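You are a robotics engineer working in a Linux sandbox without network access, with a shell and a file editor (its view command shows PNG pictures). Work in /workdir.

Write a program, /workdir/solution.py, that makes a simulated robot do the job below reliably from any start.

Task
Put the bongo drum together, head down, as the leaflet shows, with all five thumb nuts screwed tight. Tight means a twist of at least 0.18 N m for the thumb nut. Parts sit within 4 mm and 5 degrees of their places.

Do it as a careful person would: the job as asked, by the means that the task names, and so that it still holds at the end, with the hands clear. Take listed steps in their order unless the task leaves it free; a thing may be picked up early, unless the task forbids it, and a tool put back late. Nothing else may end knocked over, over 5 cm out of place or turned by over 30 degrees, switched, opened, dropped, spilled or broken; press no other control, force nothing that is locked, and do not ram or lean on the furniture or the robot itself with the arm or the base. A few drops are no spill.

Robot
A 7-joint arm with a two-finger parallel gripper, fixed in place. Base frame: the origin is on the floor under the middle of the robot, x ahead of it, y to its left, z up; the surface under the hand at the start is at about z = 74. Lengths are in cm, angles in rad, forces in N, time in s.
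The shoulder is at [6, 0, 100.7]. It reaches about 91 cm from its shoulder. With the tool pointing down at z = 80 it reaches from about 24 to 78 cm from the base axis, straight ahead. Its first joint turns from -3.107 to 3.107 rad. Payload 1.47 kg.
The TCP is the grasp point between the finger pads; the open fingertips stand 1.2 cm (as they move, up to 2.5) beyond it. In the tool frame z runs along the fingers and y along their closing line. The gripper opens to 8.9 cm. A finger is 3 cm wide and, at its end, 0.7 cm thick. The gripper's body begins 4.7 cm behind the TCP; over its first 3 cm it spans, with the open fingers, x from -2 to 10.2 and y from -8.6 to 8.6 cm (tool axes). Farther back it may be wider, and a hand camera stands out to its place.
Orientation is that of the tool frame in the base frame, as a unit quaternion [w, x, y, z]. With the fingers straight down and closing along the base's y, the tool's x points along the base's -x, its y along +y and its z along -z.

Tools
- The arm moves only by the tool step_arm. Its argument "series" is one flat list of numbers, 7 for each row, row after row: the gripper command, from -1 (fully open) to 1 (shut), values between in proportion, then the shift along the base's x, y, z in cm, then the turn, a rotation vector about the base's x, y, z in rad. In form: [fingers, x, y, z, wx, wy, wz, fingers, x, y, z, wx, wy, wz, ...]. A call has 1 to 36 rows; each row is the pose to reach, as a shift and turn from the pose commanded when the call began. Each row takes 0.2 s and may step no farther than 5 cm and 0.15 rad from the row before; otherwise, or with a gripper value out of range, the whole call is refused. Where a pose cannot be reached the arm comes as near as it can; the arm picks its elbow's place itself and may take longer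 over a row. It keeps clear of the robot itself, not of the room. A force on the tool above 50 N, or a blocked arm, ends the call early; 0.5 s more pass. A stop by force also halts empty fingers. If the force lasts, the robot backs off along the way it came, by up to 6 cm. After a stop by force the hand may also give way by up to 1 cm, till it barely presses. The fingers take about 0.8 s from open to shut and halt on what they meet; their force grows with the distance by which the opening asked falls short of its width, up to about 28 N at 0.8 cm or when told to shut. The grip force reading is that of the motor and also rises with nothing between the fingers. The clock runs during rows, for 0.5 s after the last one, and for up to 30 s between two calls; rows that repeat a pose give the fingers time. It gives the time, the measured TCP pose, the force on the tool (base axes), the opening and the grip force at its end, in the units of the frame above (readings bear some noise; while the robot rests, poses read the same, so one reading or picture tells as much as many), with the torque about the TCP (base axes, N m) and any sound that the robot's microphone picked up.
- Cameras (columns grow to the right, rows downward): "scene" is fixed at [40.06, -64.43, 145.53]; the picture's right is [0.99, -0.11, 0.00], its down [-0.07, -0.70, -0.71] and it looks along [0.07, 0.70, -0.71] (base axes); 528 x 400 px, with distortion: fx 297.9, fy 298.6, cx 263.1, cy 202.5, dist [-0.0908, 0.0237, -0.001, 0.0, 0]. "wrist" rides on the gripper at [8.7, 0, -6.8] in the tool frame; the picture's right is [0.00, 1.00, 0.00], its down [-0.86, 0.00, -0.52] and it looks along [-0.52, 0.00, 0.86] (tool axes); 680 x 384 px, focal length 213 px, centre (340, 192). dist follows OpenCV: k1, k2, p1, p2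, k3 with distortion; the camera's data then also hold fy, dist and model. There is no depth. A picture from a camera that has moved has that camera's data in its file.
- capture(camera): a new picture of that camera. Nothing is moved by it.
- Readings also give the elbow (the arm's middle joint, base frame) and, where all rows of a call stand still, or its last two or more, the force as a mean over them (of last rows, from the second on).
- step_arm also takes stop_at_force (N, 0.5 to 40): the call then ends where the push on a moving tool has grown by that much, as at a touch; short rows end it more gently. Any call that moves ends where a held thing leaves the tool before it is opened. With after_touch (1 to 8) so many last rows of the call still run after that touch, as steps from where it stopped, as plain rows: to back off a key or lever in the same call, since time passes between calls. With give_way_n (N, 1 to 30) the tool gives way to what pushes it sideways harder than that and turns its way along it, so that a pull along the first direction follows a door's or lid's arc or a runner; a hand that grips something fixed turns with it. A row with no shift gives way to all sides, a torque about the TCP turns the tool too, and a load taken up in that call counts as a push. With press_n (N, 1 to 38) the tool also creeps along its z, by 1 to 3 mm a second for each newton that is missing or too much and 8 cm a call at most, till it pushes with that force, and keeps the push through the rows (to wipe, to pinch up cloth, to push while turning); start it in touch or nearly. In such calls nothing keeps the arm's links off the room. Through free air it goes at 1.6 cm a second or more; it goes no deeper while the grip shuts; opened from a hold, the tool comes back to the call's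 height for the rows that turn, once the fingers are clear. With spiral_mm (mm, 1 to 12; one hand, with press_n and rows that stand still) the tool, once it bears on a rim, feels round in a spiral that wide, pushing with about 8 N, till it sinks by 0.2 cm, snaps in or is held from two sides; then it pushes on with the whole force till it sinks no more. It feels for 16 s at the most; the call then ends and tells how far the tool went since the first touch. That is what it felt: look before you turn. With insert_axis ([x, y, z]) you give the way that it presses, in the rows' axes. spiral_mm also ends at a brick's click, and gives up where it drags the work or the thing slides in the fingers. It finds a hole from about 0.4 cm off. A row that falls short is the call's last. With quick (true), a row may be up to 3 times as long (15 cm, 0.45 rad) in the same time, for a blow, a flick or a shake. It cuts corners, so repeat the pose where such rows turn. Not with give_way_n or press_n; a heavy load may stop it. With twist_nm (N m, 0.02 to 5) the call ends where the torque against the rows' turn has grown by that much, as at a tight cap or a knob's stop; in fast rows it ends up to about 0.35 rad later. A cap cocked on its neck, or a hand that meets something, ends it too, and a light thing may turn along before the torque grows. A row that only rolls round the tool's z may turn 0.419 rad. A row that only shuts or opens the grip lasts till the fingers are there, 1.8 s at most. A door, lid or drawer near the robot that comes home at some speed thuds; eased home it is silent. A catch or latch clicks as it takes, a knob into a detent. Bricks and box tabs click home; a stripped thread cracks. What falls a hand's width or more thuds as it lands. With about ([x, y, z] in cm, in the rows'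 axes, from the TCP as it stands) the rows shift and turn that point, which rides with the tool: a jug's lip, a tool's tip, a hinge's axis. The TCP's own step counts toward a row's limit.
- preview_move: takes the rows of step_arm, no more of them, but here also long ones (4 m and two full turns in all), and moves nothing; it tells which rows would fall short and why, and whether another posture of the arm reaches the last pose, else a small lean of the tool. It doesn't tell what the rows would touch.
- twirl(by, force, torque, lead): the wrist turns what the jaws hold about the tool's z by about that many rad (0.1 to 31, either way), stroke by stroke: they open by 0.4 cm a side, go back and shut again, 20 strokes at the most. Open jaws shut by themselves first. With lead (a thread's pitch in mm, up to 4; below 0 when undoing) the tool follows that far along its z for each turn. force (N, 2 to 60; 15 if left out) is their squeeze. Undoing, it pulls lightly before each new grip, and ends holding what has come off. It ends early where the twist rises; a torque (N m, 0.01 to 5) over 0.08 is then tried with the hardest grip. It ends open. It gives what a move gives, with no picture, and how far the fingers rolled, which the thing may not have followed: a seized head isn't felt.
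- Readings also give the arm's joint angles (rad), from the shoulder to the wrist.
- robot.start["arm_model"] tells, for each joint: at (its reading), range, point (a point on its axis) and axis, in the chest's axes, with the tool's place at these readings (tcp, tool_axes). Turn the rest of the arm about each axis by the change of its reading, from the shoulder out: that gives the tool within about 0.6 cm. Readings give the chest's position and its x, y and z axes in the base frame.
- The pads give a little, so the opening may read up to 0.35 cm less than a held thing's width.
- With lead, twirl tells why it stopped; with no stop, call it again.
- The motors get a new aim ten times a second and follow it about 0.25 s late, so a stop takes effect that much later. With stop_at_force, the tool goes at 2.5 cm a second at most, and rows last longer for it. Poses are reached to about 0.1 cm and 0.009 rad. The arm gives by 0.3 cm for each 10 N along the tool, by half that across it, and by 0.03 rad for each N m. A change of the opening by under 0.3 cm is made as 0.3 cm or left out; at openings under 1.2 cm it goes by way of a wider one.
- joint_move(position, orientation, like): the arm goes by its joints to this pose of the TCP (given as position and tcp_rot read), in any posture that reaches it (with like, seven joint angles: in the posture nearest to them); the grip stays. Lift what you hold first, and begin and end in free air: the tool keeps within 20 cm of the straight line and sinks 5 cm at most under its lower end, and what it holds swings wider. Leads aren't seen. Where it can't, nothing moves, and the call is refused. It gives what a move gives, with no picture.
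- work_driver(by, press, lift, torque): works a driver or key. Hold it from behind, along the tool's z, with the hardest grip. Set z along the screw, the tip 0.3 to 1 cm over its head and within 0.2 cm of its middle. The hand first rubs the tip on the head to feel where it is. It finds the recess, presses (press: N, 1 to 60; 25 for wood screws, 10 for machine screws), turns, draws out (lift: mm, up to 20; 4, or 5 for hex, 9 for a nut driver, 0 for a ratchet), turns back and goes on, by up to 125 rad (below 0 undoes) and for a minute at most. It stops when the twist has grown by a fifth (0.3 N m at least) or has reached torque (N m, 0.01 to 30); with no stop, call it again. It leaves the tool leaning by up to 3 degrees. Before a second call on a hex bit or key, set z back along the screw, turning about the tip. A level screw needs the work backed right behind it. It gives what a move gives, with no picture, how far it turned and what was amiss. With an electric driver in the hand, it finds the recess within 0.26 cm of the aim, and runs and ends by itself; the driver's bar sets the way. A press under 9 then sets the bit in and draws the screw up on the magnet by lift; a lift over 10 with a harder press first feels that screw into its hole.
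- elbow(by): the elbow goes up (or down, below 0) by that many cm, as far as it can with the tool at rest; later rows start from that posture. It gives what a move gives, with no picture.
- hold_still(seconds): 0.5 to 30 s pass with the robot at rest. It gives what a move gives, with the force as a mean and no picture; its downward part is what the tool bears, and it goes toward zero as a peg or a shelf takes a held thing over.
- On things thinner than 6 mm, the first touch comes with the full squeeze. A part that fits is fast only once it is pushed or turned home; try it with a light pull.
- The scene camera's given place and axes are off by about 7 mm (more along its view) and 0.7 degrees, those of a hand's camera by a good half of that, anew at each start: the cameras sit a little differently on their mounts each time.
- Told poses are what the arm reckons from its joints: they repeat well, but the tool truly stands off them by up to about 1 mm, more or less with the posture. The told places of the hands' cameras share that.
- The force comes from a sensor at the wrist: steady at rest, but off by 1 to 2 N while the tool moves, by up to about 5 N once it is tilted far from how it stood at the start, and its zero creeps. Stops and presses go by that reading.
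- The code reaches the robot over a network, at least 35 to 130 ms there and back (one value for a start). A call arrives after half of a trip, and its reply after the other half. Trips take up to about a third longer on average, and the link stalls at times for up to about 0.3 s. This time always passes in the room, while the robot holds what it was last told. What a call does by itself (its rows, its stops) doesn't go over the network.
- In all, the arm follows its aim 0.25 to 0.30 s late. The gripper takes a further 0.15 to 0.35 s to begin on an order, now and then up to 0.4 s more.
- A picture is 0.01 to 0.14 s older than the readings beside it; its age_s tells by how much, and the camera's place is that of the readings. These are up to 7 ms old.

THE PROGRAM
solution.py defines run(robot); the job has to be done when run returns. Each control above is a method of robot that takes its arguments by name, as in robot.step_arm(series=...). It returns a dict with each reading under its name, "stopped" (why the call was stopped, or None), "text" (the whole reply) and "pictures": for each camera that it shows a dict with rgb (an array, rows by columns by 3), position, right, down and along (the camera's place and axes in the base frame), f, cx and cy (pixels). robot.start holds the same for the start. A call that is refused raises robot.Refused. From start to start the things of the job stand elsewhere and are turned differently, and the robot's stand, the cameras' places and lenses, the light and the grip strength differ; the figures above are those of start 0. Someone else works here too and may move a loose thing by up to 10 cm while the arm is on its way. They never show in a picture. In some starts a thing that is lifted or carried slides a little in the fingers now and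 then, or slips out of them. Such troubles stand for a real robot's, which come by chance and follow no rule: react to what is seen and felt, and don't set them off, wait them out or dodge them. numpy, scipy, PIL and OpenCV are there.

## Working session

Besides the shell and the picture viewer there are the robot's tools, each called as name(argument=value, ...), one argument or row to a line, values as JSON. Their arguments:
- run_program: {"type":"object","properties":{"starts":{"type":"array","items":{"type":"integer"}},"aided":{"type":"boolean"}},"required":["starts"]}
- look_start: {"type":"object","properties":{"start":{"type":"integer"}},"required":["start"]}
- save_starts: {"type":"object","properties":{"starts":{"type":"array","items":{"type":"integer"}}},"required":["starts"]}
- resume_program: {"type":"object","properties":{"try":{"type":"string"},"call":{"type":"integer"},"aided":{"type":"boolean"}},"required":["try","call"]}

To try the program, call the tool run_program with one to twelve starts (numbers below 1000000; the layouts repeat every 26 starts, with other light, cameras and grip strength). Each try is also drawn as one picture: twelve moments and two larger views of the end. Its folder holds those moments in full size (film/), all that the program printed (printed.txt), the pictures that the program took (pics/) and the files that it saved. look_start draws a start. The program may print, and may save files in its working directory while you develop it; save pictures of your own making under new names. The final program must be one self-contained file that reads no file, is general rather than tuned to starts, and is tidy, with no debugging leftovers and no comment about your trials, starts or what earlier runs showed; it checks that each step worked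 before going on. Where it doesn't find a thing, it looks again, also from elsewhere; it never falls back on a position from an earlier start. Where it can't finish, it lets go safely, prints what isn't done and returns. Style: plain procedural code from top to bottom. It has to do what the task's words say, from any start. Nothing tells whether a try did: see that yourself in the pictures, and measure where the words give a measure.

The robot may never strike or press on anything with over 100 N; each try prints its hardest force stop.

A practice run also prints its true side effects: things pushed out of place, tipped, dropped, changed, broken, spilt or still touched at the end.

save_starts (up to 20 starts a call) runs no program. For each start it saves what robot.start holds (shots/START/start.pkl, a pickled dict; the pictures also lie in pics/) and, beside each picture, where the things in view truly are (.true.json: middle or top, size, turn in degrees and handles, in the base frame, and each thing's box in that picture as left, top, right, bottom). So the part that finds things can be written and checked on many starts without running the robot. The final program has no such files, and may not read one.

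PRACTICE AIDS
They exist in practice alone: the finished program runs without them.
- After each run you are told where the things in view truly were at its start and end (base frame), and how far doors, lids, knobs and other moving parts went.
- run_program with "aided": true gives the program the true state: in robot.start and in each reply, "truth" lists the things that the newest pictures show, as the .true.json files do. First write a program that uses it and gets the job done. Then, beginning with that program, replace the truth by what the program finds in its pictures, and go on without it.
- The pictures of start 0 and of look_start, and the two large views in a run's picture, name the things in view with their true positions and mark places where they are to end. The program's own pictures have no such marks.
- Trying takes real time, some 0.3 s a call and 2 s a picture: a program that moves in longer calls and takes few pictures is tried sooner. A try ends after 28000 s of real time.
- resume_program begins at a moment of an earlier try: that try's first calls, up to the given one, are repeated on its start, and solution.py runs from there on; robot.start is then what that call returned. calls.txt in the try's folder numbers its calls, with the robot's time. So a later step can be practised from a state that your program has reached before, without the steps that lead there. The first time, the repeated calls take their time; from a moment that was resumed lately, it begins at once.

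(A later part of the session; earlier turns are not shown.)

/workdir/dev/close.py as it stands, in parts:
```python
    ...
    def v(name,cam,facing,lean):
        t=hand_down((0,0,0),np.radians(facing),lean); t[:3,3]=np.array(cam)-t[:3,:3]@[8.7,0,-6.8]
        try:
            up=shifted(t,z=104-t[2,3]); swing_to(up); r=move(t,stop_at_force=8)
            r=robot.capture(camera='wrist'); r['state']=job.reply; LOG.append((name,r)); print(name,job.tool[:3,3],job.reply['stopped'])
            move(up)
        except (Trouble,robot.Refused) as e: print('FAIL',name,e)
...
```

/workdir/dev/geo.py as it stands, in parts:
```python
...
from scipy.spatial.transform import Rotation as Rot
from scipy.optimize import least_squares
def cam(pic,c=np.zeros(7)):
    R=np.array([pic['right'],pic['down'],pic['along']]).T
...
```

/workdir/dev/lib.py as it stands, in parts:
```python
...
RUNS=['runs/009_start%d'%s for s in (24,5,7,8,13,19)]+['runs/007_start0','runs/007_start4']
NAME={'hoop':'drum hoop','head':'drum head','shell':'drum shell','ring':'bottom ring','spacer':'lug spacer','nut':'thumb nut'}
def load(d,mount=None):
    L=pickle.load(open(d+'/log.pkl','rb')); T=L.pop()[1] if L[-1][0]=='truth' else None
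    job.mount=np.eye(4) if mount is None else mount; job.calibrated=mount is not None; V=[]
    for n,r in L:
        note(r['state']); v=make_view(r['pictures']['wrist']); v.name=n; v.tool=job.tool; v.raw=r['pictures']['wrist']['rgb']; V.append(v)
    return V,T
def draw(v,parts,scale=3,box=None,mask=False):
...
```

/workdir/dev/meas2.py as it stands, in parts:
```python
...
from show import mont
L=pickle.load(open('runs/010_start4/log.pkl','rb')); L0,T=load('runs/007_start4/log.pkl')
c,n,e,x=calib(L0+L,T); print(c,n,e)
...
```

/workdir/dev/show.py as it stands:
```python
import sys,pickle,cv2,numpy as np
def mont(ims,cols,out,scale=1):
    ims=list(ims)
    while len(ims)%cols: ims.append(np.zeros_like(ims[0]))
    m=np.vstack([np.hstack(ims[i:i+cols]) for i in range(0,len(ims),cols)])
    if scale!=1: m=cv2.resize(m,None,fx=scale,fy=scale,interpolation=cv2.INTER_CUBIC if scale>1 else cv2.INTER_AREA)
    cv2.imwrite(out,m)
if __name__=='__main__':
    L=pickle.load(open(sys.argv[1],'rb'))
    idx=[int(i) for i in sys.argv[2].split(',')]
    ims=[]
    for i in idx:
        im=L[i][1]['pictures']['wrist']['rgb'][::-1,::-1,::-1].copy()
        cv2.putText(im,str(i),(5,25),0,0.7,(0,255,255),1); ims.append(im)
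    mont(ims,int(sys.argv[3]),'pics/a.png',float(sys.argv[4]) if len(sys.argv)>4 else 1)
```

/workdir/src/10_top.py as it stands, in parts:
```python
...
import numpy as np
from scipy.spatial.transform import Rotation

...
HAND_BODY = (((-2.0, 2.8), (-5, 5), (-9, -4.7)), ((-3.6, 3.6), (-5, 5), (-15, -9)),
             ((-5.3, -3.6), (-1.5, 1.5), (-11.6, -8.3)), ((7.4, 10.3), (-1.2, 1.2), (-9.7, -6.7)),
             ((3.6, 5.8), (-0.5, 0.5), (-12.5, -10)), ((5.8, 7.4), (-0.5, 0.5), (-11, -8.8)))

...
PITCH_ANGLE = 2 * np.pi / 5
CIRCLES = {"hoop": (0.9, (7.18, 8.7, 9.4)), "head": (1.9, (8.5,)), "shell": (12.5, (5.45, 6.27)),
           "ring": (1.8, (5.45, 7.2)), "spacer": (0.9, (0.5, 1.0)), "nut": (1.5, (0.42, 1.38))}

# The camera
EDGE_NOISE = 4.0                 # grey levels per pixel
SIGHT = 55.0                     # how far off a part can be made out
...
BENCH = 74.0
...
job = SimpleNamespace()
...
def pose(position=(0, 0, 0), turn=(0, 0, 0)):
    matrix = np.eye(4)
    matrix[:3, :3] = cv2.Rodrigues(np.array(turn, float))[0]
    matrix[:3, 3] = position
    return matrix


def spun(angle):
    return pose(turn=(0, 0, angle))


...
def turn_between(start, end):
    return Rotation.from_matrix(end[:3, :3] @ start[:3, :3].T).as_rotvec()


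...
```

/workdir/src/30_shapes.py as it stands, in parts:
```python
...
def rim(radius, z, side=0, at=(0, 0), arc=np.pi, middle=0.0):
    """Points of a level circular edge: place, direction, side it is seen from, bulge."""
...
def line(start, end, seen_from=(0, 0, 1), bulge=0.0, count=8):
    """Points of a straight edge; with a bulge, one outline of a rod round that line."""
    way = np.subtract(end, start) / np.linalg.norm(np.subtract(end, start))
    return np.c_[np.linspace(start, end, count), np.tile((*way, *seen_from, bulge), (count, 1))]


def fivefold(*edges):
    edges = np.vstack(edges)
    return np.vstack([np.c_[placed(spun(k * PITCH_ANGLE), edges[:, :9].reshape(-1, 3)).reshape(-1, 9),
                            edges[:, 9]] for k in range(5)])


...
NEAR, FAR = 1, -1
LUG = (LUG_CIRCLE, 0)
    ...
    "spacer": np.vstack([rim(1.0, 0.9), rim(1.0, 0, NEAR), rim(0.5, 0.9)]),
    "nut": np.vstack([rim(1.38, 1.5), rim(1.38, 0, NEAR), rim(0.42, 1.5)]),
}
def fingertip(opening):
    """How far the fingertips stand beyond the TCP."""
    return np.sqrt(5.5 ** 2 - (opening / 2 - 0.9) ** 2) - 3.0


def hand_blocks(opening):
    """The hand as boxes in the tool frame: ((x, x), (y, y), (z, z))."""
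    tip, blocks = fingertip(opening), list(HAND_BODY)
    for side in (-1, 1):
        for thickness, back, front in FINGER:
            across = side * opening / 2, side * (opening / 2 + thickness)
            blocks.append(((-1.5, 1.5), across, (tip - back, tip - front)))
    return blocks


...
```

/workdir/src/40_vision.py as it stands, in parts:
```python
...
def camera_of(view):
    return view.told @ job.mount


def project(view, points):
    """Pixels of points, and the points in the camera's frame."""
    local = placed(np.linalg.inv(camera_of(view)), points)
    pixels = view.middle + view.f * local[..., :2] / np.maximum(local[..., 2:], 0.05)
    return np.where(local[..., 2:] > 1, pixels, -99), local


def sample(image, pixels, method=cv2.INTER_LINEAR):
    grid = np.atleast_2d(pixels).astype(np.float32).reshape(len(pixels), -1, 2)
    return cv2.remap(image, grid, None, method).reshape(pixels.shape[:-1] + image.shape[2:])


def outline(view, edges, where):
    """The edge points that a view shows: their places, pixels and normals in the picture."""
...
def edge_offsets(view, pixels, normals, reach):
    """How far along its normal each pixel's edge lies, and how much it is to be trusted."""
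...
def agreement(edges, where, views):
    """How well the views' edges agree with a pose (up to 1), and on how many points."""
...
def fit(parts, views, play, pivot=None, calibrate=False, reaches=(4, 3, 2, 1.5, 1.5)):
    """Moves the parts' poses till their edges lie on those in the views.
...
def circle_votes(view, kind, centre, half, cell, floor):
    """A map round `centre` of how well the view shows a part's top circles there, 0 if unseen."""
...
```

View /workdir/pics/a.png

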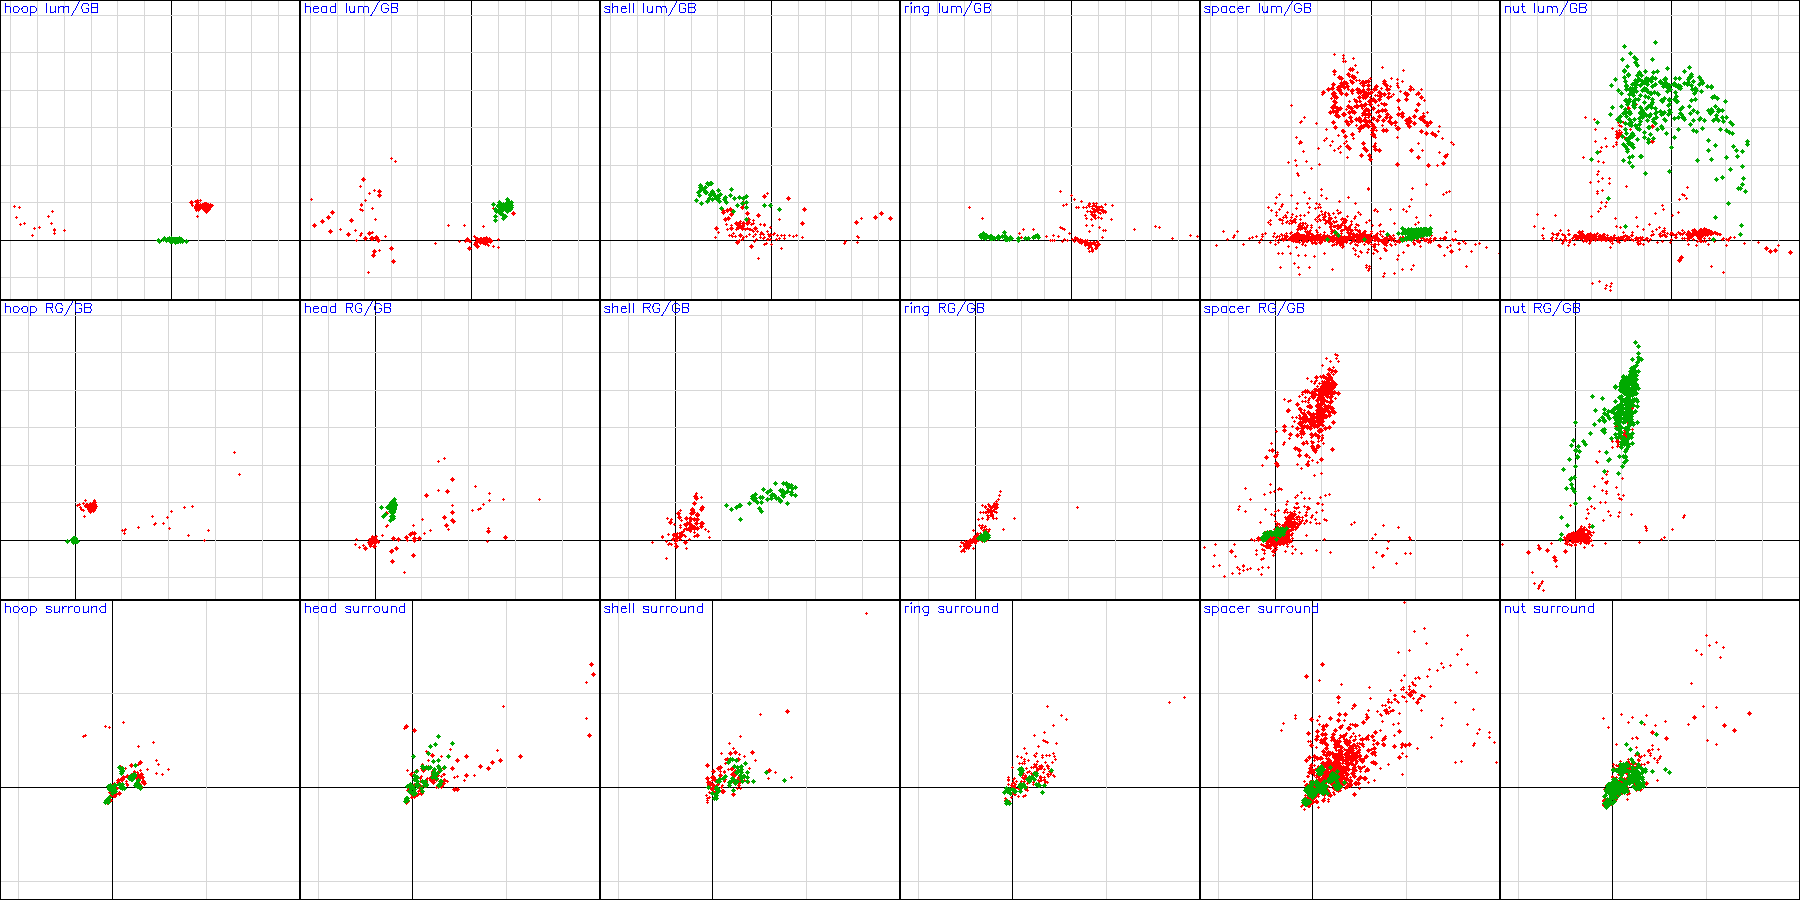

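```bash
cd /workdir && cat >> src/40_vision.py <<'EOF'

def tint(view, kind, spot, floor):
    """Brightness, redness and yellowness of a part against the bench round it, as log ratios."""
    radius, height, around = TINTS[kind][0]
    colours = []
    for circle in (rim(radius, floor + height, at=spot), rim(around, floor, at=spot)):
        pixels = project(view, circle[:, :3])[0]
        pixels = pixels[sample(view.open, pixels) > 0.99]
        if len(pixels) < 4:
            return np.full(3, np.nan)
        colours.append(np.log(np.median(sample(view.rgb, pixels), 0) + 5))
    red, green, blue = colours[0] - colours[1]
    return np.array([green, red - green, green - blue])


def sightings(view, kind, centre, half, floor=BENCH):
    """The places within `half` of `centre` where a view shows a part of this kind."""
    cell = 0.125 if kind in SMALL else 0.25
    half = cell * int(half / cell)
    votes = circle_votes(view, kind, centre, half, cell, floor)
    found = []
    for row, column in np.argwhere((votes == cv2.dilate(votes, np.ones((15, 15)))) & (votes > LEAST_VOTE[kind])):
        spot = centre[:2] + cell * np.array([column, row]) - half
        low, high = np.transpose(TINTS[kind][1:])
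        colour = tint(view, kind, spot, floor)
        if np.all((colour > low) & (colour < high)):
            found.append(SimpleNamespace(view=view, spot=spot, vote=votes[row, column]))
    return found


def new_part(kind, where):
    return SimpleNamespace(kind=kind, pose=where, edges=EDGES[kind])


def spot_parts(kind, views):
    """The parts of a kind on which two views or more agree, the surest first."""
    seen = []
    for view in views:
        camera = camera_of(view)
        seen += sightings(view, kind, camera[:3, 3] + 20 * camera[:3, 2], 45)
    parts = []
    while seen:
        spots = np.array([one.spot for one in seen])
        together = np.linalg.norm(spots[:, None] - spots, axis=2) < (1.8 if kind in SMALL else 3.0)
        support = together @ np.array([one.vote ** 3 for one in seen])
        group = together[np.argmax(support)]
        if group.sum() > 1:
            parts.append(new_part(kind, pose((*spots[group].mean(0), BENCH))))
            parts[-1].seen = [one for one, inside in zip(seen, group) if inside]
            parts[-1].support = support.max()
        seen = [one for one, inside in zip(seen, group) if not inside]
    return parts


def calibrate_roughly(parts):
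    """Fits the camera's place on its mount so that the views agree on where the parts are."""
    marks = [(index, one.view, project(one.view, (*one.spot, BENCH + CIRCLES[part.kind][0]))[0])
             for index, part in enumerate(parts) for one in part.seen]
    tops = np.array([part.pose[:3, 3] + (0, 0, CIRCLES[part.kind][0]) for part in parts])

    def misses(values):
        job.mount = pose(values[:3], 0.02 * values[3:6])
        tops[:, :2] = values[6:].reshape(-1, 2)
        return np.concatenate([values[:6]] + [project(view, tops[index])[0] - pixel
                                              for index, view, pixel in marks])

    misses(least_squares(misses, np.r_[np.zeros(6), tops[:, :2].ravel()], loss="soft_l1", f_scale=0.5).x)
    for part, top in zip(parts, tops):
        part.pose[:2, 3] = top[:2]


def turn_to_lugs(part, views):
    """Finds which way the lugs of the hoop, or the eyes of the ring, point."""
    turns = [part.pose @ spun(angle) for angle in np.arange(0, PITCH_ANGLE, 0.015)]
    part.pose = max(turns, key=lambda where: agreement(part.edges, where, views)[0])
EOF
python - <<'EOF'
s=open('/workdir/src/10_top.py').read()
s=s.replace("from scipy.spatial","from scipy.optimize import least_squares\nfrom scipy.spatial")
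s=s.replace('''
# The camera''','''SMALL = ("spacer", "nut")
COUNT = {"hoop": 1, "head": 1, "shell": 1, "ring": 1, "spacer": 5, "nut": 5}
# Where a part's colour is taken (radius, height, radius on the bench), and what tint() may give
TINTS = {"hoop": ((5.5, 0, 12.5), (-0.3, 0.25), (-0.12, 0.12), (-0.1, 0.1)),
         "head": ((5.0, 0.2, 11), (0.0, 0.7), (-0.08, 0.25), (0.09, 0.45)),
         "shell": ((5.85, 12.5, 10.5), (-1.5, 0.4), (0.2, 1.2), (0.0, 0.7)),
         "ring": ((6.3, 1.8, 9.5), (-1.6, -0.12), (-0.1, 0.18), (-0.1, 0.13)),
         "spacer": ((0.75, 0.9, 1.9), (0.15, 1.2), (-0.14, 0.14), (-0.06, 0.16)),
         "nut": ((0.9, 1.5, 2.5), (-1.0, 1.2), (-0.15, 0.6), (0.25, 2.0))}
LEAST_VOTE = {"hoop": 0.33, "head": 0.45, "shell": 0.4, "ring": 0.33, "spacer": 0.7, "nut": 0.55}

# The camera''',1)
open('/workdir/src/10_top.py','w').write(s)
EOF
cat > dev/t4.py <<'EOF'
from lib import *
C=pickle.load(open('dev/C.pkl','rb')); OUT={}
LEVEL=(2,2,0,0,0,0.2)
for d in RUNS:
    V,T=load(d); print(d); t0=time.time(); P=[]
    for kind in CIRCLES:
        ps=spot_parts(kind,V); tr=np.array([t['centre'][:2] for t in T[NAME[kind]]])
        print('  ',kind,[(round(float(p.support),1),len(p.seen),round(float(np.linalg.norm(tr-p.pose[:2,3],axis=1).min()),1)) for p in ps[:COUNT[kind]+3]])
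        P+=ps[:COUNT[kind]]
    t1=time.time(); calibrate_roughly(P); m=lambda:np.r_[job.mount[:3,3],100*turn_between(np.eye(4),job.mount)]
    print('   rough',m(),'old',C[d][:6]*[1,1,1,100,100,100]); t2=time.time()
    V,T=load(d,job.mount)
    for p in P:
        if p.kind in('hoop','ring'): turn_to_lugs(p,[v for v in V if np.linalg.norm(v.told[:3,3]-p.pose[:3,3])<50])
    fit(P,V,LEVEL,calibrate=True,reaches=(2,1.5,1.5,1.5)); print('   fine ',m(),np.diff([t0,t1,t2,time.time()]))
    for p in P[:4]: print('   ',p.kind,p.pose[:2,3]-T[NAME[p.kind]][0]['centre'][:2],round(np.degrees(np.arctan2(p.pose[1,0],p.pose[0,0]))%72,1),(T[NAME[p.kind]][0]['yaw']+90)%72,np.round(agreement(p.edges,p.pose,V),2))
    print('   ',np.array([min((p.pose[:2,3]-t['centre'][:2] for t in T[NAME[p.kind]]),key=np.linalg.norm) for p in P[4:]]).T.round(2).tolist())
    OUT[d]=(job.mount,[(p.kind,p.pose) for p in P])
pickle.dump(OUT,open('dev/OUT.pkl','wb'))
EOF
python dev/t4.py
```

```text
runs/009_start24
   hoop [(2.2, 10, 0.6)]
   head [(3.9, 6, 0.4)]
   shell [(1.4, 5, 0.4)]
   ring [(1.2, 6, 1.0)]
   spacer [(10.5, 12, 0.4), (7.8, 9, 0.3), (7.1, 8, 0.3), (5.8, 7, 0.5), (4.5, 5, 0.2)]
   nut [(7.7, 10, 0.3), (7.2, 10, 0.2), (5.3, 8, 0.2), (4.6, 7, 0.4), (3.4, 5, 0.2)]
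   rough [ 0.389 -0.099 -0.486 -0.341 -0.51   0.303] old [ 0.433 -0.121 -0.361 -0.329 -0.616  0.266]
   fine  [ 0.404 -0.122 -0.471 -0.365 -0.541  0.376] [13.068  0.48   1.335]
    hoop [0.17  0.915] 46.1 46.0 [   0.68 5048.  ]
    head [-0.018  0.124] 0.0 62.0 [   0.9 1118. ]
    shell [-0.032  0.172] 0.0 13.0 [   0.84 1157.  ]
    ring [ 0.068 -0.896] 19.9 20.0 [   0.74 5064.  ]
    [[0.07, -0.01, 0.08, 0.0, 0.06, 0.04, -0.0, 0.03, 0.02, 0.13], [0.16, 0.16, 0.16, 0.14, 0.13, 0.14, 0.13, 0.15, 0.15, 0.2]]
runs/009_start5
   hoop [(2.1, 11, 0.8)]
   head [(5.3, 9, 0.7)]
   shell [(1.8, 6, 0.6)]
   ring [(1.6, 8, 1.3)]
   spacer [(8.4, 10, 0.5), (8.3, 10, 0.3), (7.4, 9, 0.3), (3.3, 4, 0.8), (3.3, 4, 0.5)]
   nut [(9.0, 12, 0.3), (7.9, 12, 0.6), (4.5, 7, 0.8), (4.1, 6, 0.6), (3.4, 5, 0.5)]
   rough [-0.201  0.245 -0.888 -0.262 -0.091 -0.161] old [-0.446  0.072 -0.936 -0.589  0.427 -0.206]
   fine  [-0.24   0.195 -0.888 -0.374 -0.032 -0.112] [11.459  0.847  1.186]
    hoop [ 0.158 -0.684] 34.8 34.0 [   0.68 5294.  ]
    head [-0.073  0.032] 72.0 30.0 [   0.93 1558.  ]
    shell [-0.17   0.062] 72.0 67.0 [   0.88 1190.  ]
    ring [-0.007 -0.949] 22.7 23.0 [   0.77 4602.  ]
    [[-0.08, -0.05, -0.06, 0.01, -0.02, -0.05, -0.07, 0.0, -0.01, -0.02], [0.03, -0.01, -0.01, 0.03, -0.01, 0.05, 0.05, 0.08, 0.11, 0.08]]
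runs/009_start7
   hoop [(2.4, 10, 0.8)]
   head [(3.0, 7, 0.9)]
   shell [(2.3, 6, 0.3)]
   ring [(1.6, 8, 1.3)]
   spacer [(7.2, 8, 0.2), (5.9, 7, 0.2), (5.8, 7, 0.3), (4.5, 5, 0.2), (4.0, 5, 0.4)]
   nut [(6.6, 9, 0.2), (5.9, 9, 0.1), (4.8, 8, 0.3), (4.6, 6, 0.1), (3.3, 5, 0.2)]
   rough [ 0.374  0.554 -0.088  0.495  0.251 -0.536] old [ 0.511  0.474 -0.102  0.307  0.041 -0.543]
   fine  [ 0.391  0.504 -0.083  0.367  0.225 -0.443] [11.068  0.67   1.177]
    hoop [ 0.02  -0.796] 19.0 19.0 [   0.67 5160.  ]
    head [-0.035 -0.035] 72.0 49.0 [  0.9 936. ]
    shell [-0.115  0.033] 72.0 49.0 [   0.85 1102.  ]
    ring [-0.031 -1.021] 18.9 19.0 [   0.67 5284.  ]
    [[0.04, -0.01, -0.02, 0.01, -0.01, -0.05, 0.04, -0.05, -0.04, 0.02], [0.02, 0.01, -0.04, -0.0, -0.09, -0.01, -0.03, -0.03, -0.04, 0.04]]
runs/009_start8
   hoop [(2.2, 11, 0.7)]
   head [(5.2, 9, 0.7)]
   shell [(1.8, 6, 0.3)]
   ring [(1.0, 6, 0.9)]
   spacer [(8.3, 9, 0.2), (8.1, 9, 0.2), (7.4, 8, 0.2), (6.1, 7, 0.5), (5.4, 6, 0.5)]
   nut [(7.0, 9, 0.1), (6.5, 9, 0.2), (6.0, 8, 0.4), (4.9, 7, 0.3), (2.1, 3, 0.4)]
   rough [-0.003 -0.087 -0.244  0.457  1.232 -0.149] old [ 0.036 -0.059 -0.207  0.593  1.142 -0.15 ]
   fine  [-0.083 -0.116 -0.226  0.424  1.404 -0.117] [11.182  0.7    1.171]
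    hoop [-0.749  0.259] 59.8 60.0 [   0.65 5558.  ]
    head [-0.007  0.096] 0.0 13.0 [   0.92 1238.  ]
    shell [-0.041  0.14 ] 72.0 5.0 [   0.84 1198.  ]
    ring [-0.892  0.115] 70.6 71.0 [   0.65 5697.  ]
    [[0.04, 0.1, 0.13, 0.16, 0.16, 0.07, 0.1, 0.09, 0.1, 0.21], [0.13, 0.08, 0.09, -0.02, 0.03, 0.05, 0.07, 0.13, 0.01, 0.02]]
runs/009_start13
   hoop [(2.0, 12, 1.1)]
   head [(6.0, 9, 0.2)]
   shell [(2.4, 8, 0.5)]
   ring [(1.3, 8, 1.8)]
   spacer [(9.3, 11, 0.1), (7.7, 10, 0.5), (4.2, 5, 0.5), (3.5, 4, 0.7), (3.3, 4, 0.9)]
   nut [(5.9, 8, 0.1), (4.6, 8, 0.7), (4.6, 7, 0.5), (3.9, 6, 0.4), (3.5, 5, 0.4)]
   rough [ 0.826  0.309 -0.251 -0.181 -0.149  0.229] old [ 0.855  0.338 -0.222 -0.089 -0.264  0.245]
   fine  [ 0.84   0.307 -0.276 -0.237 -0.216  0.274] [12.281  0.6    1.219]
    hoop [ 0.043 -0.817] 16.5 17.0 [   0.64 5630.  ]
    head [0.025 0.033] 72.0 18.0 [   0.89 1415.  ]
    shell [0.012 0.048] 0.0 59.0 [   0.83 1435.  ]
    ring [ 0.035 -1.068] 18.0 18.0 [   0.62 5985.  ]
    [[0.02, 0.01, -0.0, 0.07, 0.09, 0.1, 0.14, 0.0, 0.02, 0.07], [-0.03, -0.09, -0.18, -0.17, -0.13, -0.05, -0.04, -0.07, -0.04, -0.12]]
runs/009_start19
   hoop [(2.0, 10, 0.9)]
   head [(7.6, 11, 0.2)]
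   shell [(2.5, 8, 0.1)]
   ring [(1.1, 6, 1.3)]
   spacer [(8.9, 10, 0.0), (8.3, 10, 0.1), (7.9, 9, 0.1), (5.2, 6, 0.0), (2.7, 3, 0.1)]
   nut [(7.9, 11, 0.0), (7.4, 10, 0.1), (6.7, 9, 0.0), (6.2, 9, 0.1), (5.3, 9, 0.1)]
   rough [-0.216 -0.25  -0.383 -0.061  0.475  0.487] old [-0.228 -0.19  -0.318  0.135  0.464  0.591]
   fine  [-0.264 -0.256 -0.379 -0.082  0.554  0.532] [11.302  0.625  1.053]
    hoop [-0.55  -0.641] 50.7 51.0 [   0.6 5889. ]
    head [ 0.002 -0.02 ] 0.0 1.0 [   0.9 1617. ]
    shell [-0.054  0.027] 0.0 5.0 [   0.85 1720.  ]
    ring [-1.09   0.258] 59.8 60.0 [   0.64 4971.  ]
    [[-0.11, -0.06, -0.09, -0.1, -0.06, -0.09, -0.0, -0.07, -0.09, -0.06], [0.02, 0.04, -0.05, 0.01, 0.07, 0.04, 0.07, -0.0, 0.07, -0.01]]
runs/007_start0
   hoop [(2.3, 11, 0.6)]
   head [(6.7, 11, 0.0)]
   shell [(2.9, 10, 0.4)]
   ring [(1.3, 8, 1.2), (0.1, 2, 27.1)]
   spacer [(10.9, 13, 0.2), (10.4, 12, 0.1), (9.1, 11, 0.3), (7.9, 9, 0.1), (4.3, 5, 0.1)]
   nut [(8.3, 13, 0.1), (7.6, 10, 0.1), (5.9, 8, 0.2), (5.3, 7, 0.1), (3.4, 5, 0.3)]
   rough [-0.315  0.09   0.019 -1.11   0.857  0.296] old [-0.236  0.211  0.028 -0.758  0.688  0.275]
   fine  [-0.269  0.086 -0.003 -1.13   0.741  0.328] [10.746  0.872  1.31 ]
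    hoop [ 0.587 -0.572] 66.2 66.0 [   0.64 5306.  ]
    head [-0.006  0.026] 0.0 40.0 [   0.88 1571.  ]
    shell [-0.019 -0.002] 0.0 51.0 [   0.83 1840.  ]
    ring [-0.737 -0.713] 43.7 44.0 [   0.59 5671.  ]
    [[-0.07, -0.06, -0.08, 0.02, 0.03, -0.04, 0.01, 0.02, 0.02, -0.05], [0.01, -0.01, 0.03, 0.02, 0.02, 0.04, 0.09, 0.07, 0.06, 0.04]]
runs/007_start4
   hoop [(2.8, 11, 0.7)]
   head [(8.5, 12, 0.2)]
   shell [(3.2, 8, 0.4)]
   ring [(1.8, 9, 1.2), (0.1, 2, 51.6)]
   spacer [(14.3, 16, 0.1), (11.0, 13, 0.1), (9.8, 11, 0.1), (5.4, 6, 0.1), (4.6, 5, 0.2)]
   nut [(10.8, 15, 0.2), (10.4, 15, 0.1), (9.3, 14, 0.1), (6.2, 8, 0.1), (4.9, 7, 0.4)]
   rough [-0.206  0.113 -0.236 -0.258  0.989 -0.222] old [-0.167  0.135 -0.229 -0.273  0.949 -0.265]
   fine  [-0.203  0.077 -0.217 -0.351  0.98  -0.227] [11.239  0.825  1.368]
    hoop [ 0.846 -0.018] 39.8 40.0 [   0.7 5249. ]
    head [ 0.004 -0.03 ] 0.0 19.0 [   0.91 1928.  ]
    shell [ 0.055 -0.016] 72.0 2.0 [   0.87 1566.  ]
    ring [-1.024 -0.1  ] 71.9 0.0 [   0.7 5400. ]
    [[0.03, -0.04, -0.02, -0.09, -0.06, -0.01, 0.02, -0.02, 0.02, -0.08], [0.02, -0.01, -0.08, -0.05, -0.11, -0.06, -0.03, -0.04, -0.11, -0.08]]
```

```bash
cd /workdir && cat > dev/t5.py <<'EOF'
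from lib import *
OUT=pickle.load(open('dev/OUT.pkl','rb')); ims=[]
for d,i in [(RUNS[1],15),(RUNS[4],16)]:
    V,T=load(d,OUT[d][0]); P=[new_part(*p) for p in OUT[d][1]]
    ims.append(draw(V[i],P,2.6,mask=True))
mont(ims,1,'pics/a.png',0.9)
EOF
python dev/t5.py
```

```text
(no output)
```

View /workdir/pics/a.png

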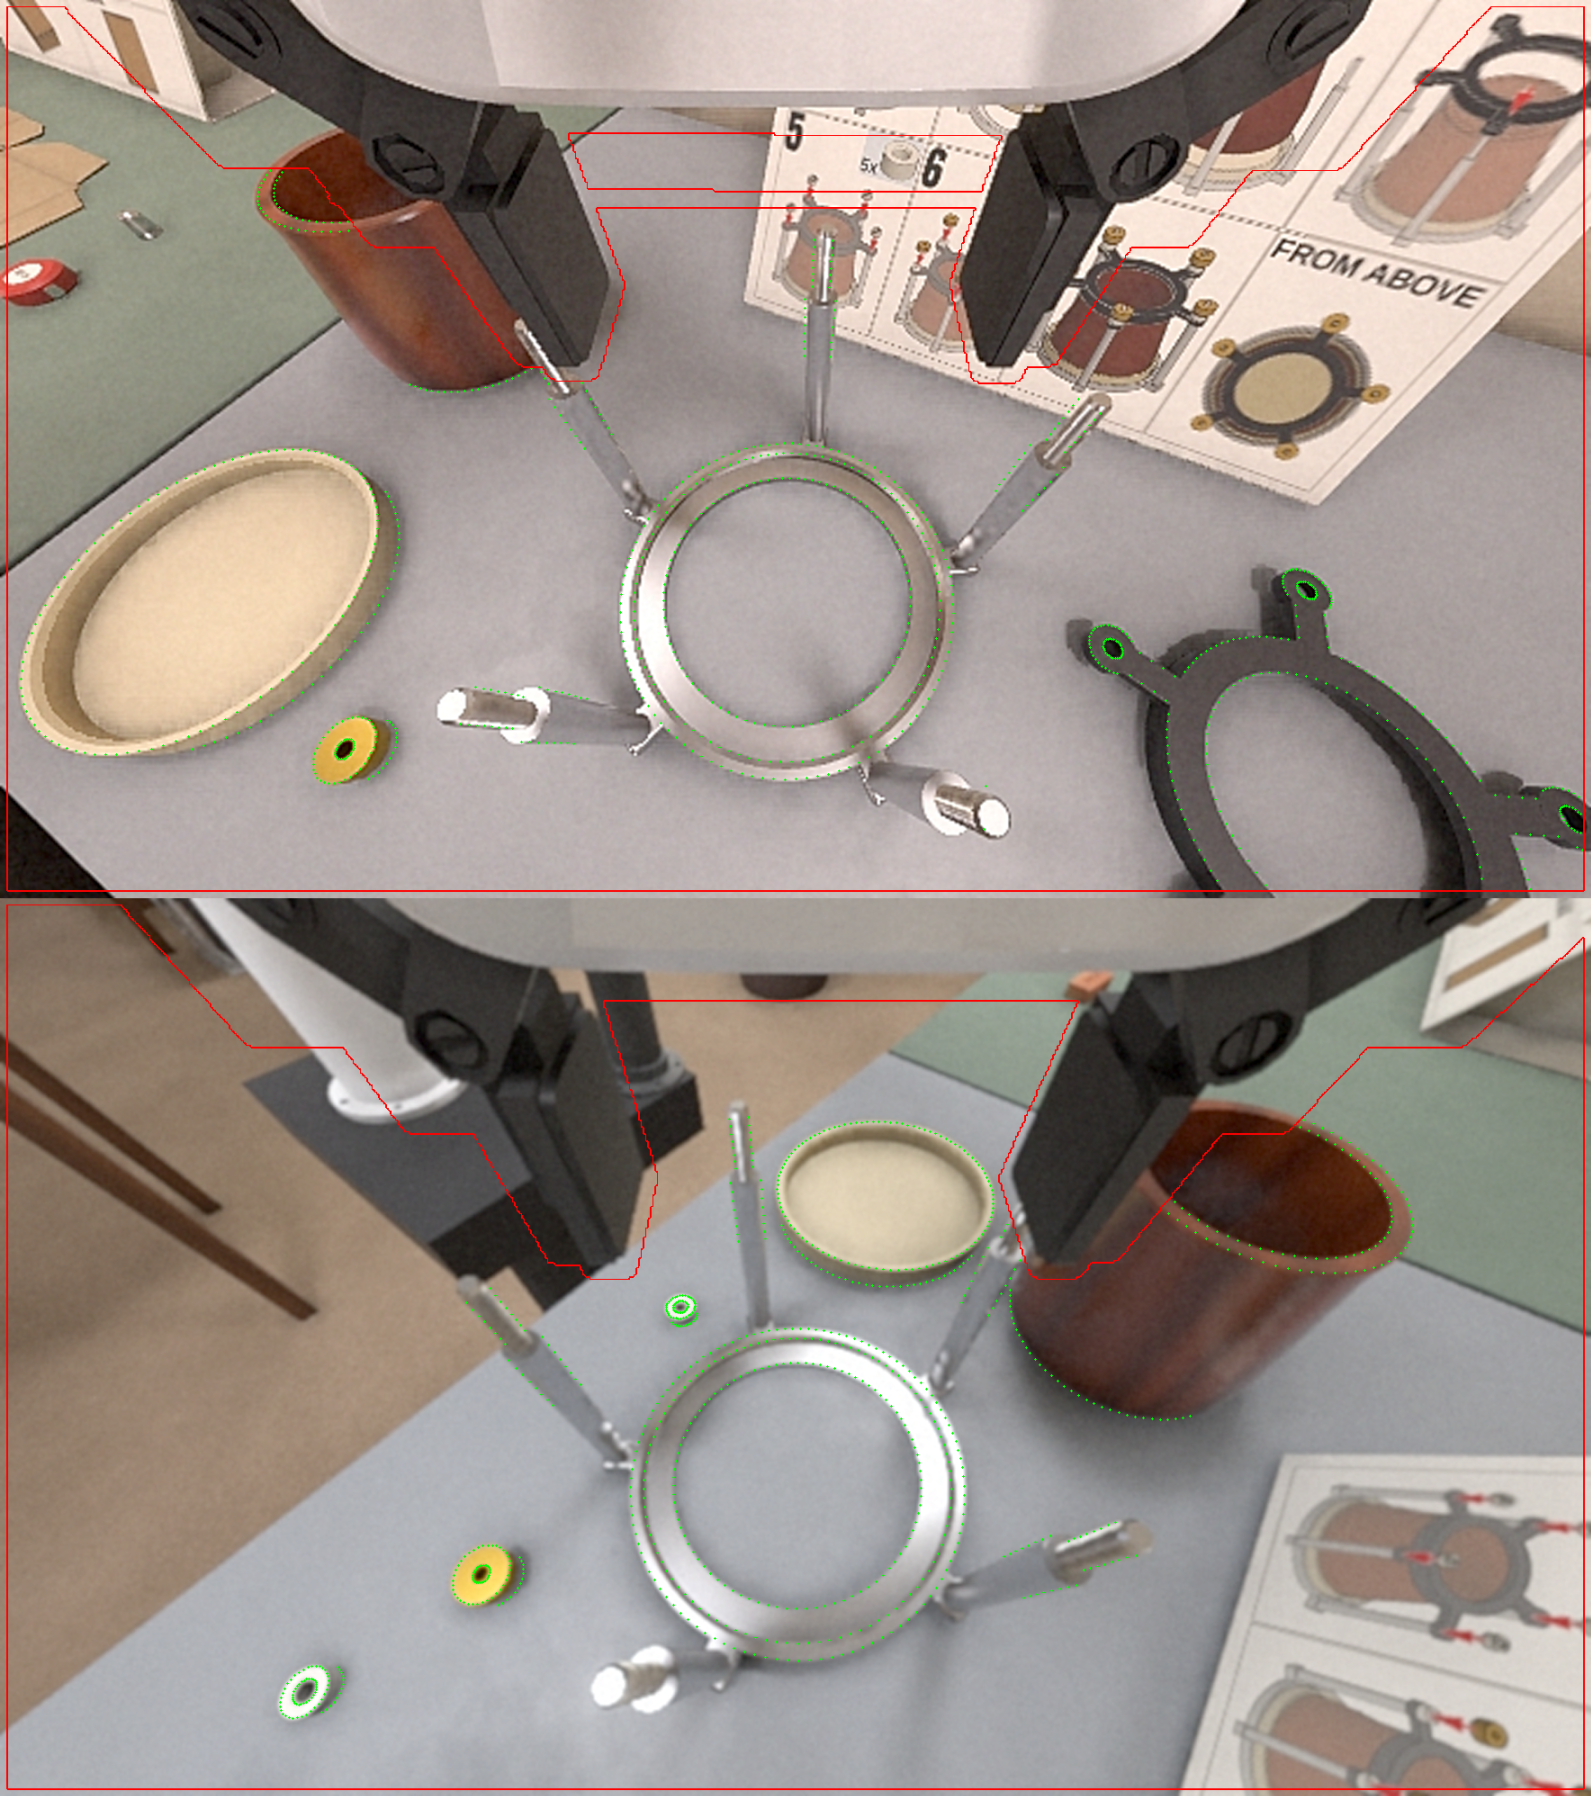

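```bash
cd /workdir && cat > dev/t6.py <<'EOF'
from lib import *
OUT=pickle.load(open('dev/OUT.pkl','rb')); ims=[]
d=RUNS[7]; V,T=load('runs/010_start4',OUT[d][0]); P=[new_part(*p) for p in OUT[d][1]]
def side(v,ctr,half,step=0.5,txt=''):
    res=half/200; dd=np.array(ctr)-camera_of(v)[:3,3]; el=np.degrees(np.arctan2(-dd[2],np.hypot(*dd[:2]))); D=np.linalg.norm(dd); dd[2]=0; dd/=np.linalg.norm(dd); s=np.cross(dd,[0,0,1])
    A,B=np.meshgrid(np.arange(400)*res-half,np.arange(400)*res-half); uv=project(v,np.array(ctr)+A[...,None]*s-B[...,None]*[0,0,1])[0]
    im=sample(v.raw[:,:,::-1].copy(),uv,cv2.INTER_CUBIC); im=(255*(im/255.)**0.6).astype(np.uint8)
    for i in np.arange(-12,12.01,step):
        for j in np.arange(-12,12.01,step):
            cv2.circle(im,(int(round(200+i/res)),int(round(200+j/res))),1,(0,0,255) if abs(i)<1e-6 or abs(j)<1e-6 else (0,255,0),-1)
    cv2.putText(im,f'{txt} el{el:.0f} d{D:.0f}',(5,18),0,0.55,(0,255,255),1); return im
c=[]
for p in P[9:]:
    for i,v in enumerate(V):
        px,l=project(v,p.pose[:3,3]+[0,0,1]); dd=p.pose[:3,3]+[0,0,1]-camera_of(v)[:3,3]
        if sample(v.open,px[None])[0]>.9 and 20<px[0]<660 and px[1]>15: c.append((abs(dd[2])/np.linalg.norm(dd)+l[2]/60,i,p))
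for _,i,p in sorted(c,key=lambda a:a[0])[:8]: ims.append(side(V[i],p.pose[:3,3]+[0,0,1],2.2,txt=str(i)))
mont(ims,4,'pics/a.png')
EOF
python dev/t6.py; python dev/show.py runs/010_start4/log.pkl 9,10,11,12 2 1.3; cp pics/a.png pics/b.png; python dev/t6.py
```

```text
Traceback (most recent call last):
  File "/workdir/dev/show.py", line 13, in <module>
    im=L[i][1]['pictures']['wrist']['rgb'][::-1,::-1,::-1].copy()
       ~^^^
IndexError: list index out of range
```

View /workdir/pics/a.png

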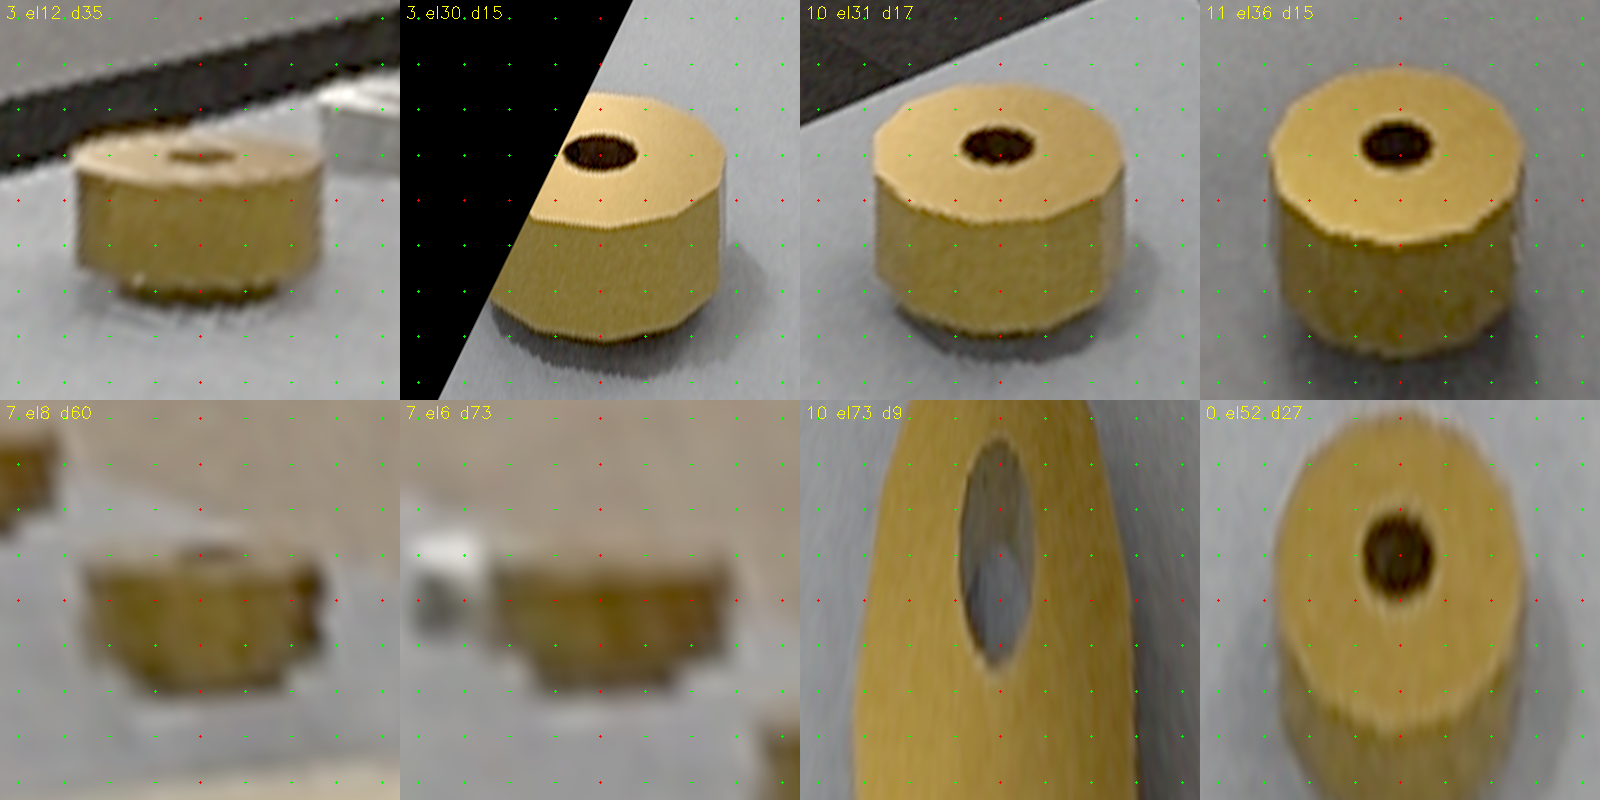

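View /workdir/pics/b.png

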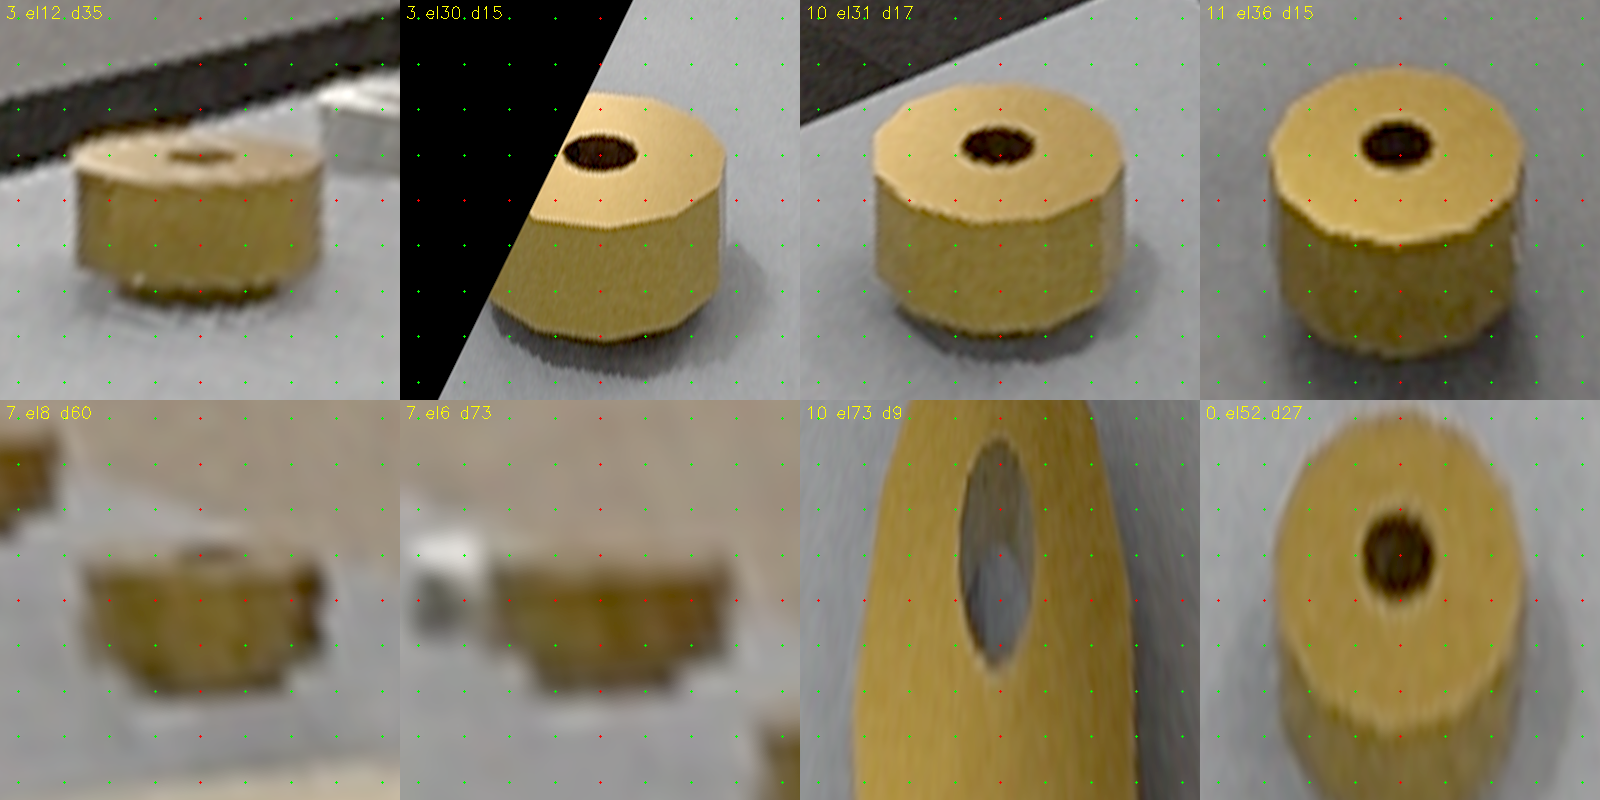

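```bash
cd /workdir && python - <<'EOF'
s=open('src/30_shapes.py').read()
s=s.replace("rim(1.38, 0, NEAR)","rim(1.38, 0.45, NEAR)")
s=s.replace("""    \"\"\"The hand as boxes in the tool frame: ((x, x), (y, y), (z, z)).\"\"\"
    tip, blocks = fingertip(opening), list(HAND_BODY)""","""    \"\"\"The gripper as boxes in the tool frame: ((x, x), (y, y), (z, z)).\"\"\"
    tip, blocks = fingertip(opening), list(HAND_BODY)""")
open('src/30_shapes.py','w').write(s)
s=open('src/10_top.py').read()
s=s.replace("""             ((-5.3, -3.6), (-1.5, 1.5), (-11.6, -8.3)), ((7.4, 10.3), (-1.2, 1.2), (-9.7, -6.7)),
             ((3.6""","""             ((-5.3, -3.6), (-1.5, 1.5), (-11.6, -8.3)))
CAMERA_BODY = (((7.4, 10.3), (-1.2, 1.2), (-9.7, -6.7)),
               ((3.6""")
open('src/10_top.py','w').write(s)
EOF
cat > dev/t7.py <<'EOF'
from lib import *
OUT=pickle.load(open('dev/OUT.pkl','rb')); LEVEL=(2,2,0,0,0,0.2)
# sub-edges: name -> (builder(r,z), r, z)
S={'hoop':[(lambda r,z:rim(r,z),7.18,.55),(lambda r,z:rim(r,z),8.7,1.2),(lambda r,z:rim(r,z),9.4,1.3),(lambda r,z:rim(r,z,NEAR),9.4,0.0),
   (lambda r,z:fivefold(*[line((z,0,13.8),(z,0,16.3),bulge=b) for b in(r,-r)]),.4,10.37),(lambda r,z:fivefold(*[line((z,0,9),(z,0,13),bulge=b) for b in(r,-r)]),.72,10.37),
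   (lambda r,z:fivefold(rim(r,z,at=LUG,side=NEAR)),.72,13.3),(lambda r,z:fivefold(rim(r,z,at=LUG)),.3,16.8)],
 'head':[(lambda r,z:rim(r,z),8.5,1.9),(lambda r,z:rim(r,z,NEAR),8.5,0),(lambda r,z:rim(r,z),8.1,1.9),(lambda r,z:rim(r,z,FAR),7.85,0.2)],
 'shell':[(lambda r,z:rim(r,z),6.27,12.5),(lambda r,z:rim(r,z),5.45,12.5),(lambda r,z:rim(r,z,NEAR),7.7,0)],
 'ring':[(lambda r,z:rim(r,z),5.45,1.8),(lambda r,z:fivefold(rim(r,z,arc=.48,middle=np.pi/5)),7.2,1.8),(lambda r,z:fivefold(rim(r,z,at=LUG,arc=2.2)),1.2,1.8),(lambda r,z:fivefold(rim(r,z,at=LUG)),.49,1.8),
   (lambda r,z:fivefold(rim(r,1.8,at=(z,0))),.49,10.37),(lambda r,z:fivefold(line((7.4,r,z),(9.2,r,z)),line((7.4,-r,z),(9.2,-r,z))),.7,1.8),(lambda r,z:rim(r,z,FAR),5.45,1.2),(lambda r,z:rim(r,z,NEAR),7.2,0)],
 'spacer':[(lambda r,z:rim(r,z),1.0,.9),(lambda r,z:rim(r,z,NEAR),1.0,0),(lambda r,z:rim(r,z),.5,.9)],
 'nut':[(lambda r,z:rim(r,z),1.38,1.5),(lambda r,z:rim(r,z,NEAR),1.38,.45),(lambda r,z:rim(r,z),.42,1.5)]}
DATA=[]
for d in RUNS:
    V,T=load(d,OUT[d][0]); P=[new_part(*p) for p in OUT[d][1]]
    if d==RUNS[7]: V+=load('runs/010_start4',OUT[d][0])[0][:9]
    fit(P,V,LEVEL,calibrate=True,reaches=(2,1.5,1.5)); DATA.append((job.mount,V,P)); OUT[d]=(job.mount,[(p.kind,p.pose) for p in P])
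pickle.dump(OUT,open('dev/OUT.pkl','wb'))
for kind in S:
    for f,r,z in S[kind]:
        r0,z0=r,z
        for it in range(4):
            A=[];B=[];W=[]
            for job.mount,V,P in DATA:
                for p in P:
                    if p.kind!=kind: continue
                    for v in V:
                        if np.linalg.norm(v.told[:3,3]-p.pose[:3,3])>(38 if kind in SMALL else 45): continue
                        _,px,n=outline(v,f(r,z),p.pose)
                        if len(px)<5: continue
                        a=[outline(v,e,p.pose)[1] for e in(f(r+1e-5,z),f(r,z+1e-5))]
                        if any(len(x)!=len(px) for x in a): continue
                        o,t=edge_offsets(v,px,n,1.5); A.append(np.array([np.sum((x-px)*n,1)/1e-5 for x in a]).T);B.append(o);W.append(t)
            A,B,W0=np.vstack(A),np.concatenate(B),np.concatenate(W); W=W0/(1+(B/.5)**2)
            s=np.linalg.solve(A.T*W@A,A.T*W@B); r+=s[0]; z+=s[1]
        print(kind,r0,z0,'->',round(r,3),round(z,3),'trust',W0.mean().round(2),'rms',np.sqrt(np.sum(W0*B**2)/W0.sum()).round(2))
EOF
python dev/t7.py
```

```text
hoop 7.18 0.55 -> 7.19 0.613 trust 0.94 rms 0.43
hoop 8.7 1.2 -> 8.622 1.076 trust 0.89 rms 0.74
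hoop 9.4 1.3 -> 9.416 1.331 trust 0.81 rms 0.46
hoop 9.4 0.0 -> 9.435 -0.041 trust 0.68 rms 0.73
hoop 0.4 10.37 -> 0.391 10.398 trust 0.87 rms 0.72
hoop 0.72 10.37 -> 0.707 10.405 trust 0.89 rms 0.46
hoop 0.72 13.3 -> 0.709 13.299 trust 0.75 rms 0.63
hoop 0.3 16.8 -> 0.308 16.888 trust 0.73 rms 0.74
head 8.5 1.9 -> 8.529 1.905 trust 0.99 rms 0.32
head 8.5 0 -> 8.477 0.064 trust 0.79 rms 0.65
head 8.1 1.9 -> 8.07 1.896 trust 0.9 rms 0.7
head 7.85 0.2 -> 7.823 0.37 trust 0.87 rms 0.42
shell 6.27 12.5 -> 6.288 12.496 trust 0.9 rms 0.71
shell 5.45 12.5 -> 5.468 12.52 trust 0.96 rms 0.49
shell 7.7 0 -> 7.719 0.104 trust 0.89 rms 0.39
ring 5.45 1.8 -> 5.492 1.8 trust 0.86 rms 0.46
ring 7.2 1.8 -> 7.2 1.794 trust 0.87 rms 0.4
ring 1.2 1.8 -> 1.199 1.8 trust 0.9 rms 0.47
ring 0.49 1.8 -> 0.457 1.851 trust 0.79 rms 0.54
ring 0.49 10.37 -> 0.463 10.408 trust 0.78 rms 0.5
ring 0.7 1.8 -> 0.779 1.764 trust 0.87 rms 0.61
ring 5.45 1.2 -> 5.571 0.986 trust 0.71 rms 0.76
ring 7.2 0 -> 7.21 0.088 trust 0.76 rms 0.41
spacer 1.0 0.9 -> 1.017 0.893 trust 0.93 rms 0.24
spacer 1.0 0 -> 1.007 0.0 trust 0.84 rms 0.52
spacer 0.5 0.9 -> 0.426 0.835 trust 0.94 rms 0.36
nut 1.38 1.5 -> 1.364 1.484 trust 0.93 rms 0.32
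nut 1.38 0.45 -> 1.34 0.38 trust 0.86 rms 0.45
nut 0.42 1.5 -> 0.356 1.526 trust 0.95 rms 0.34
```

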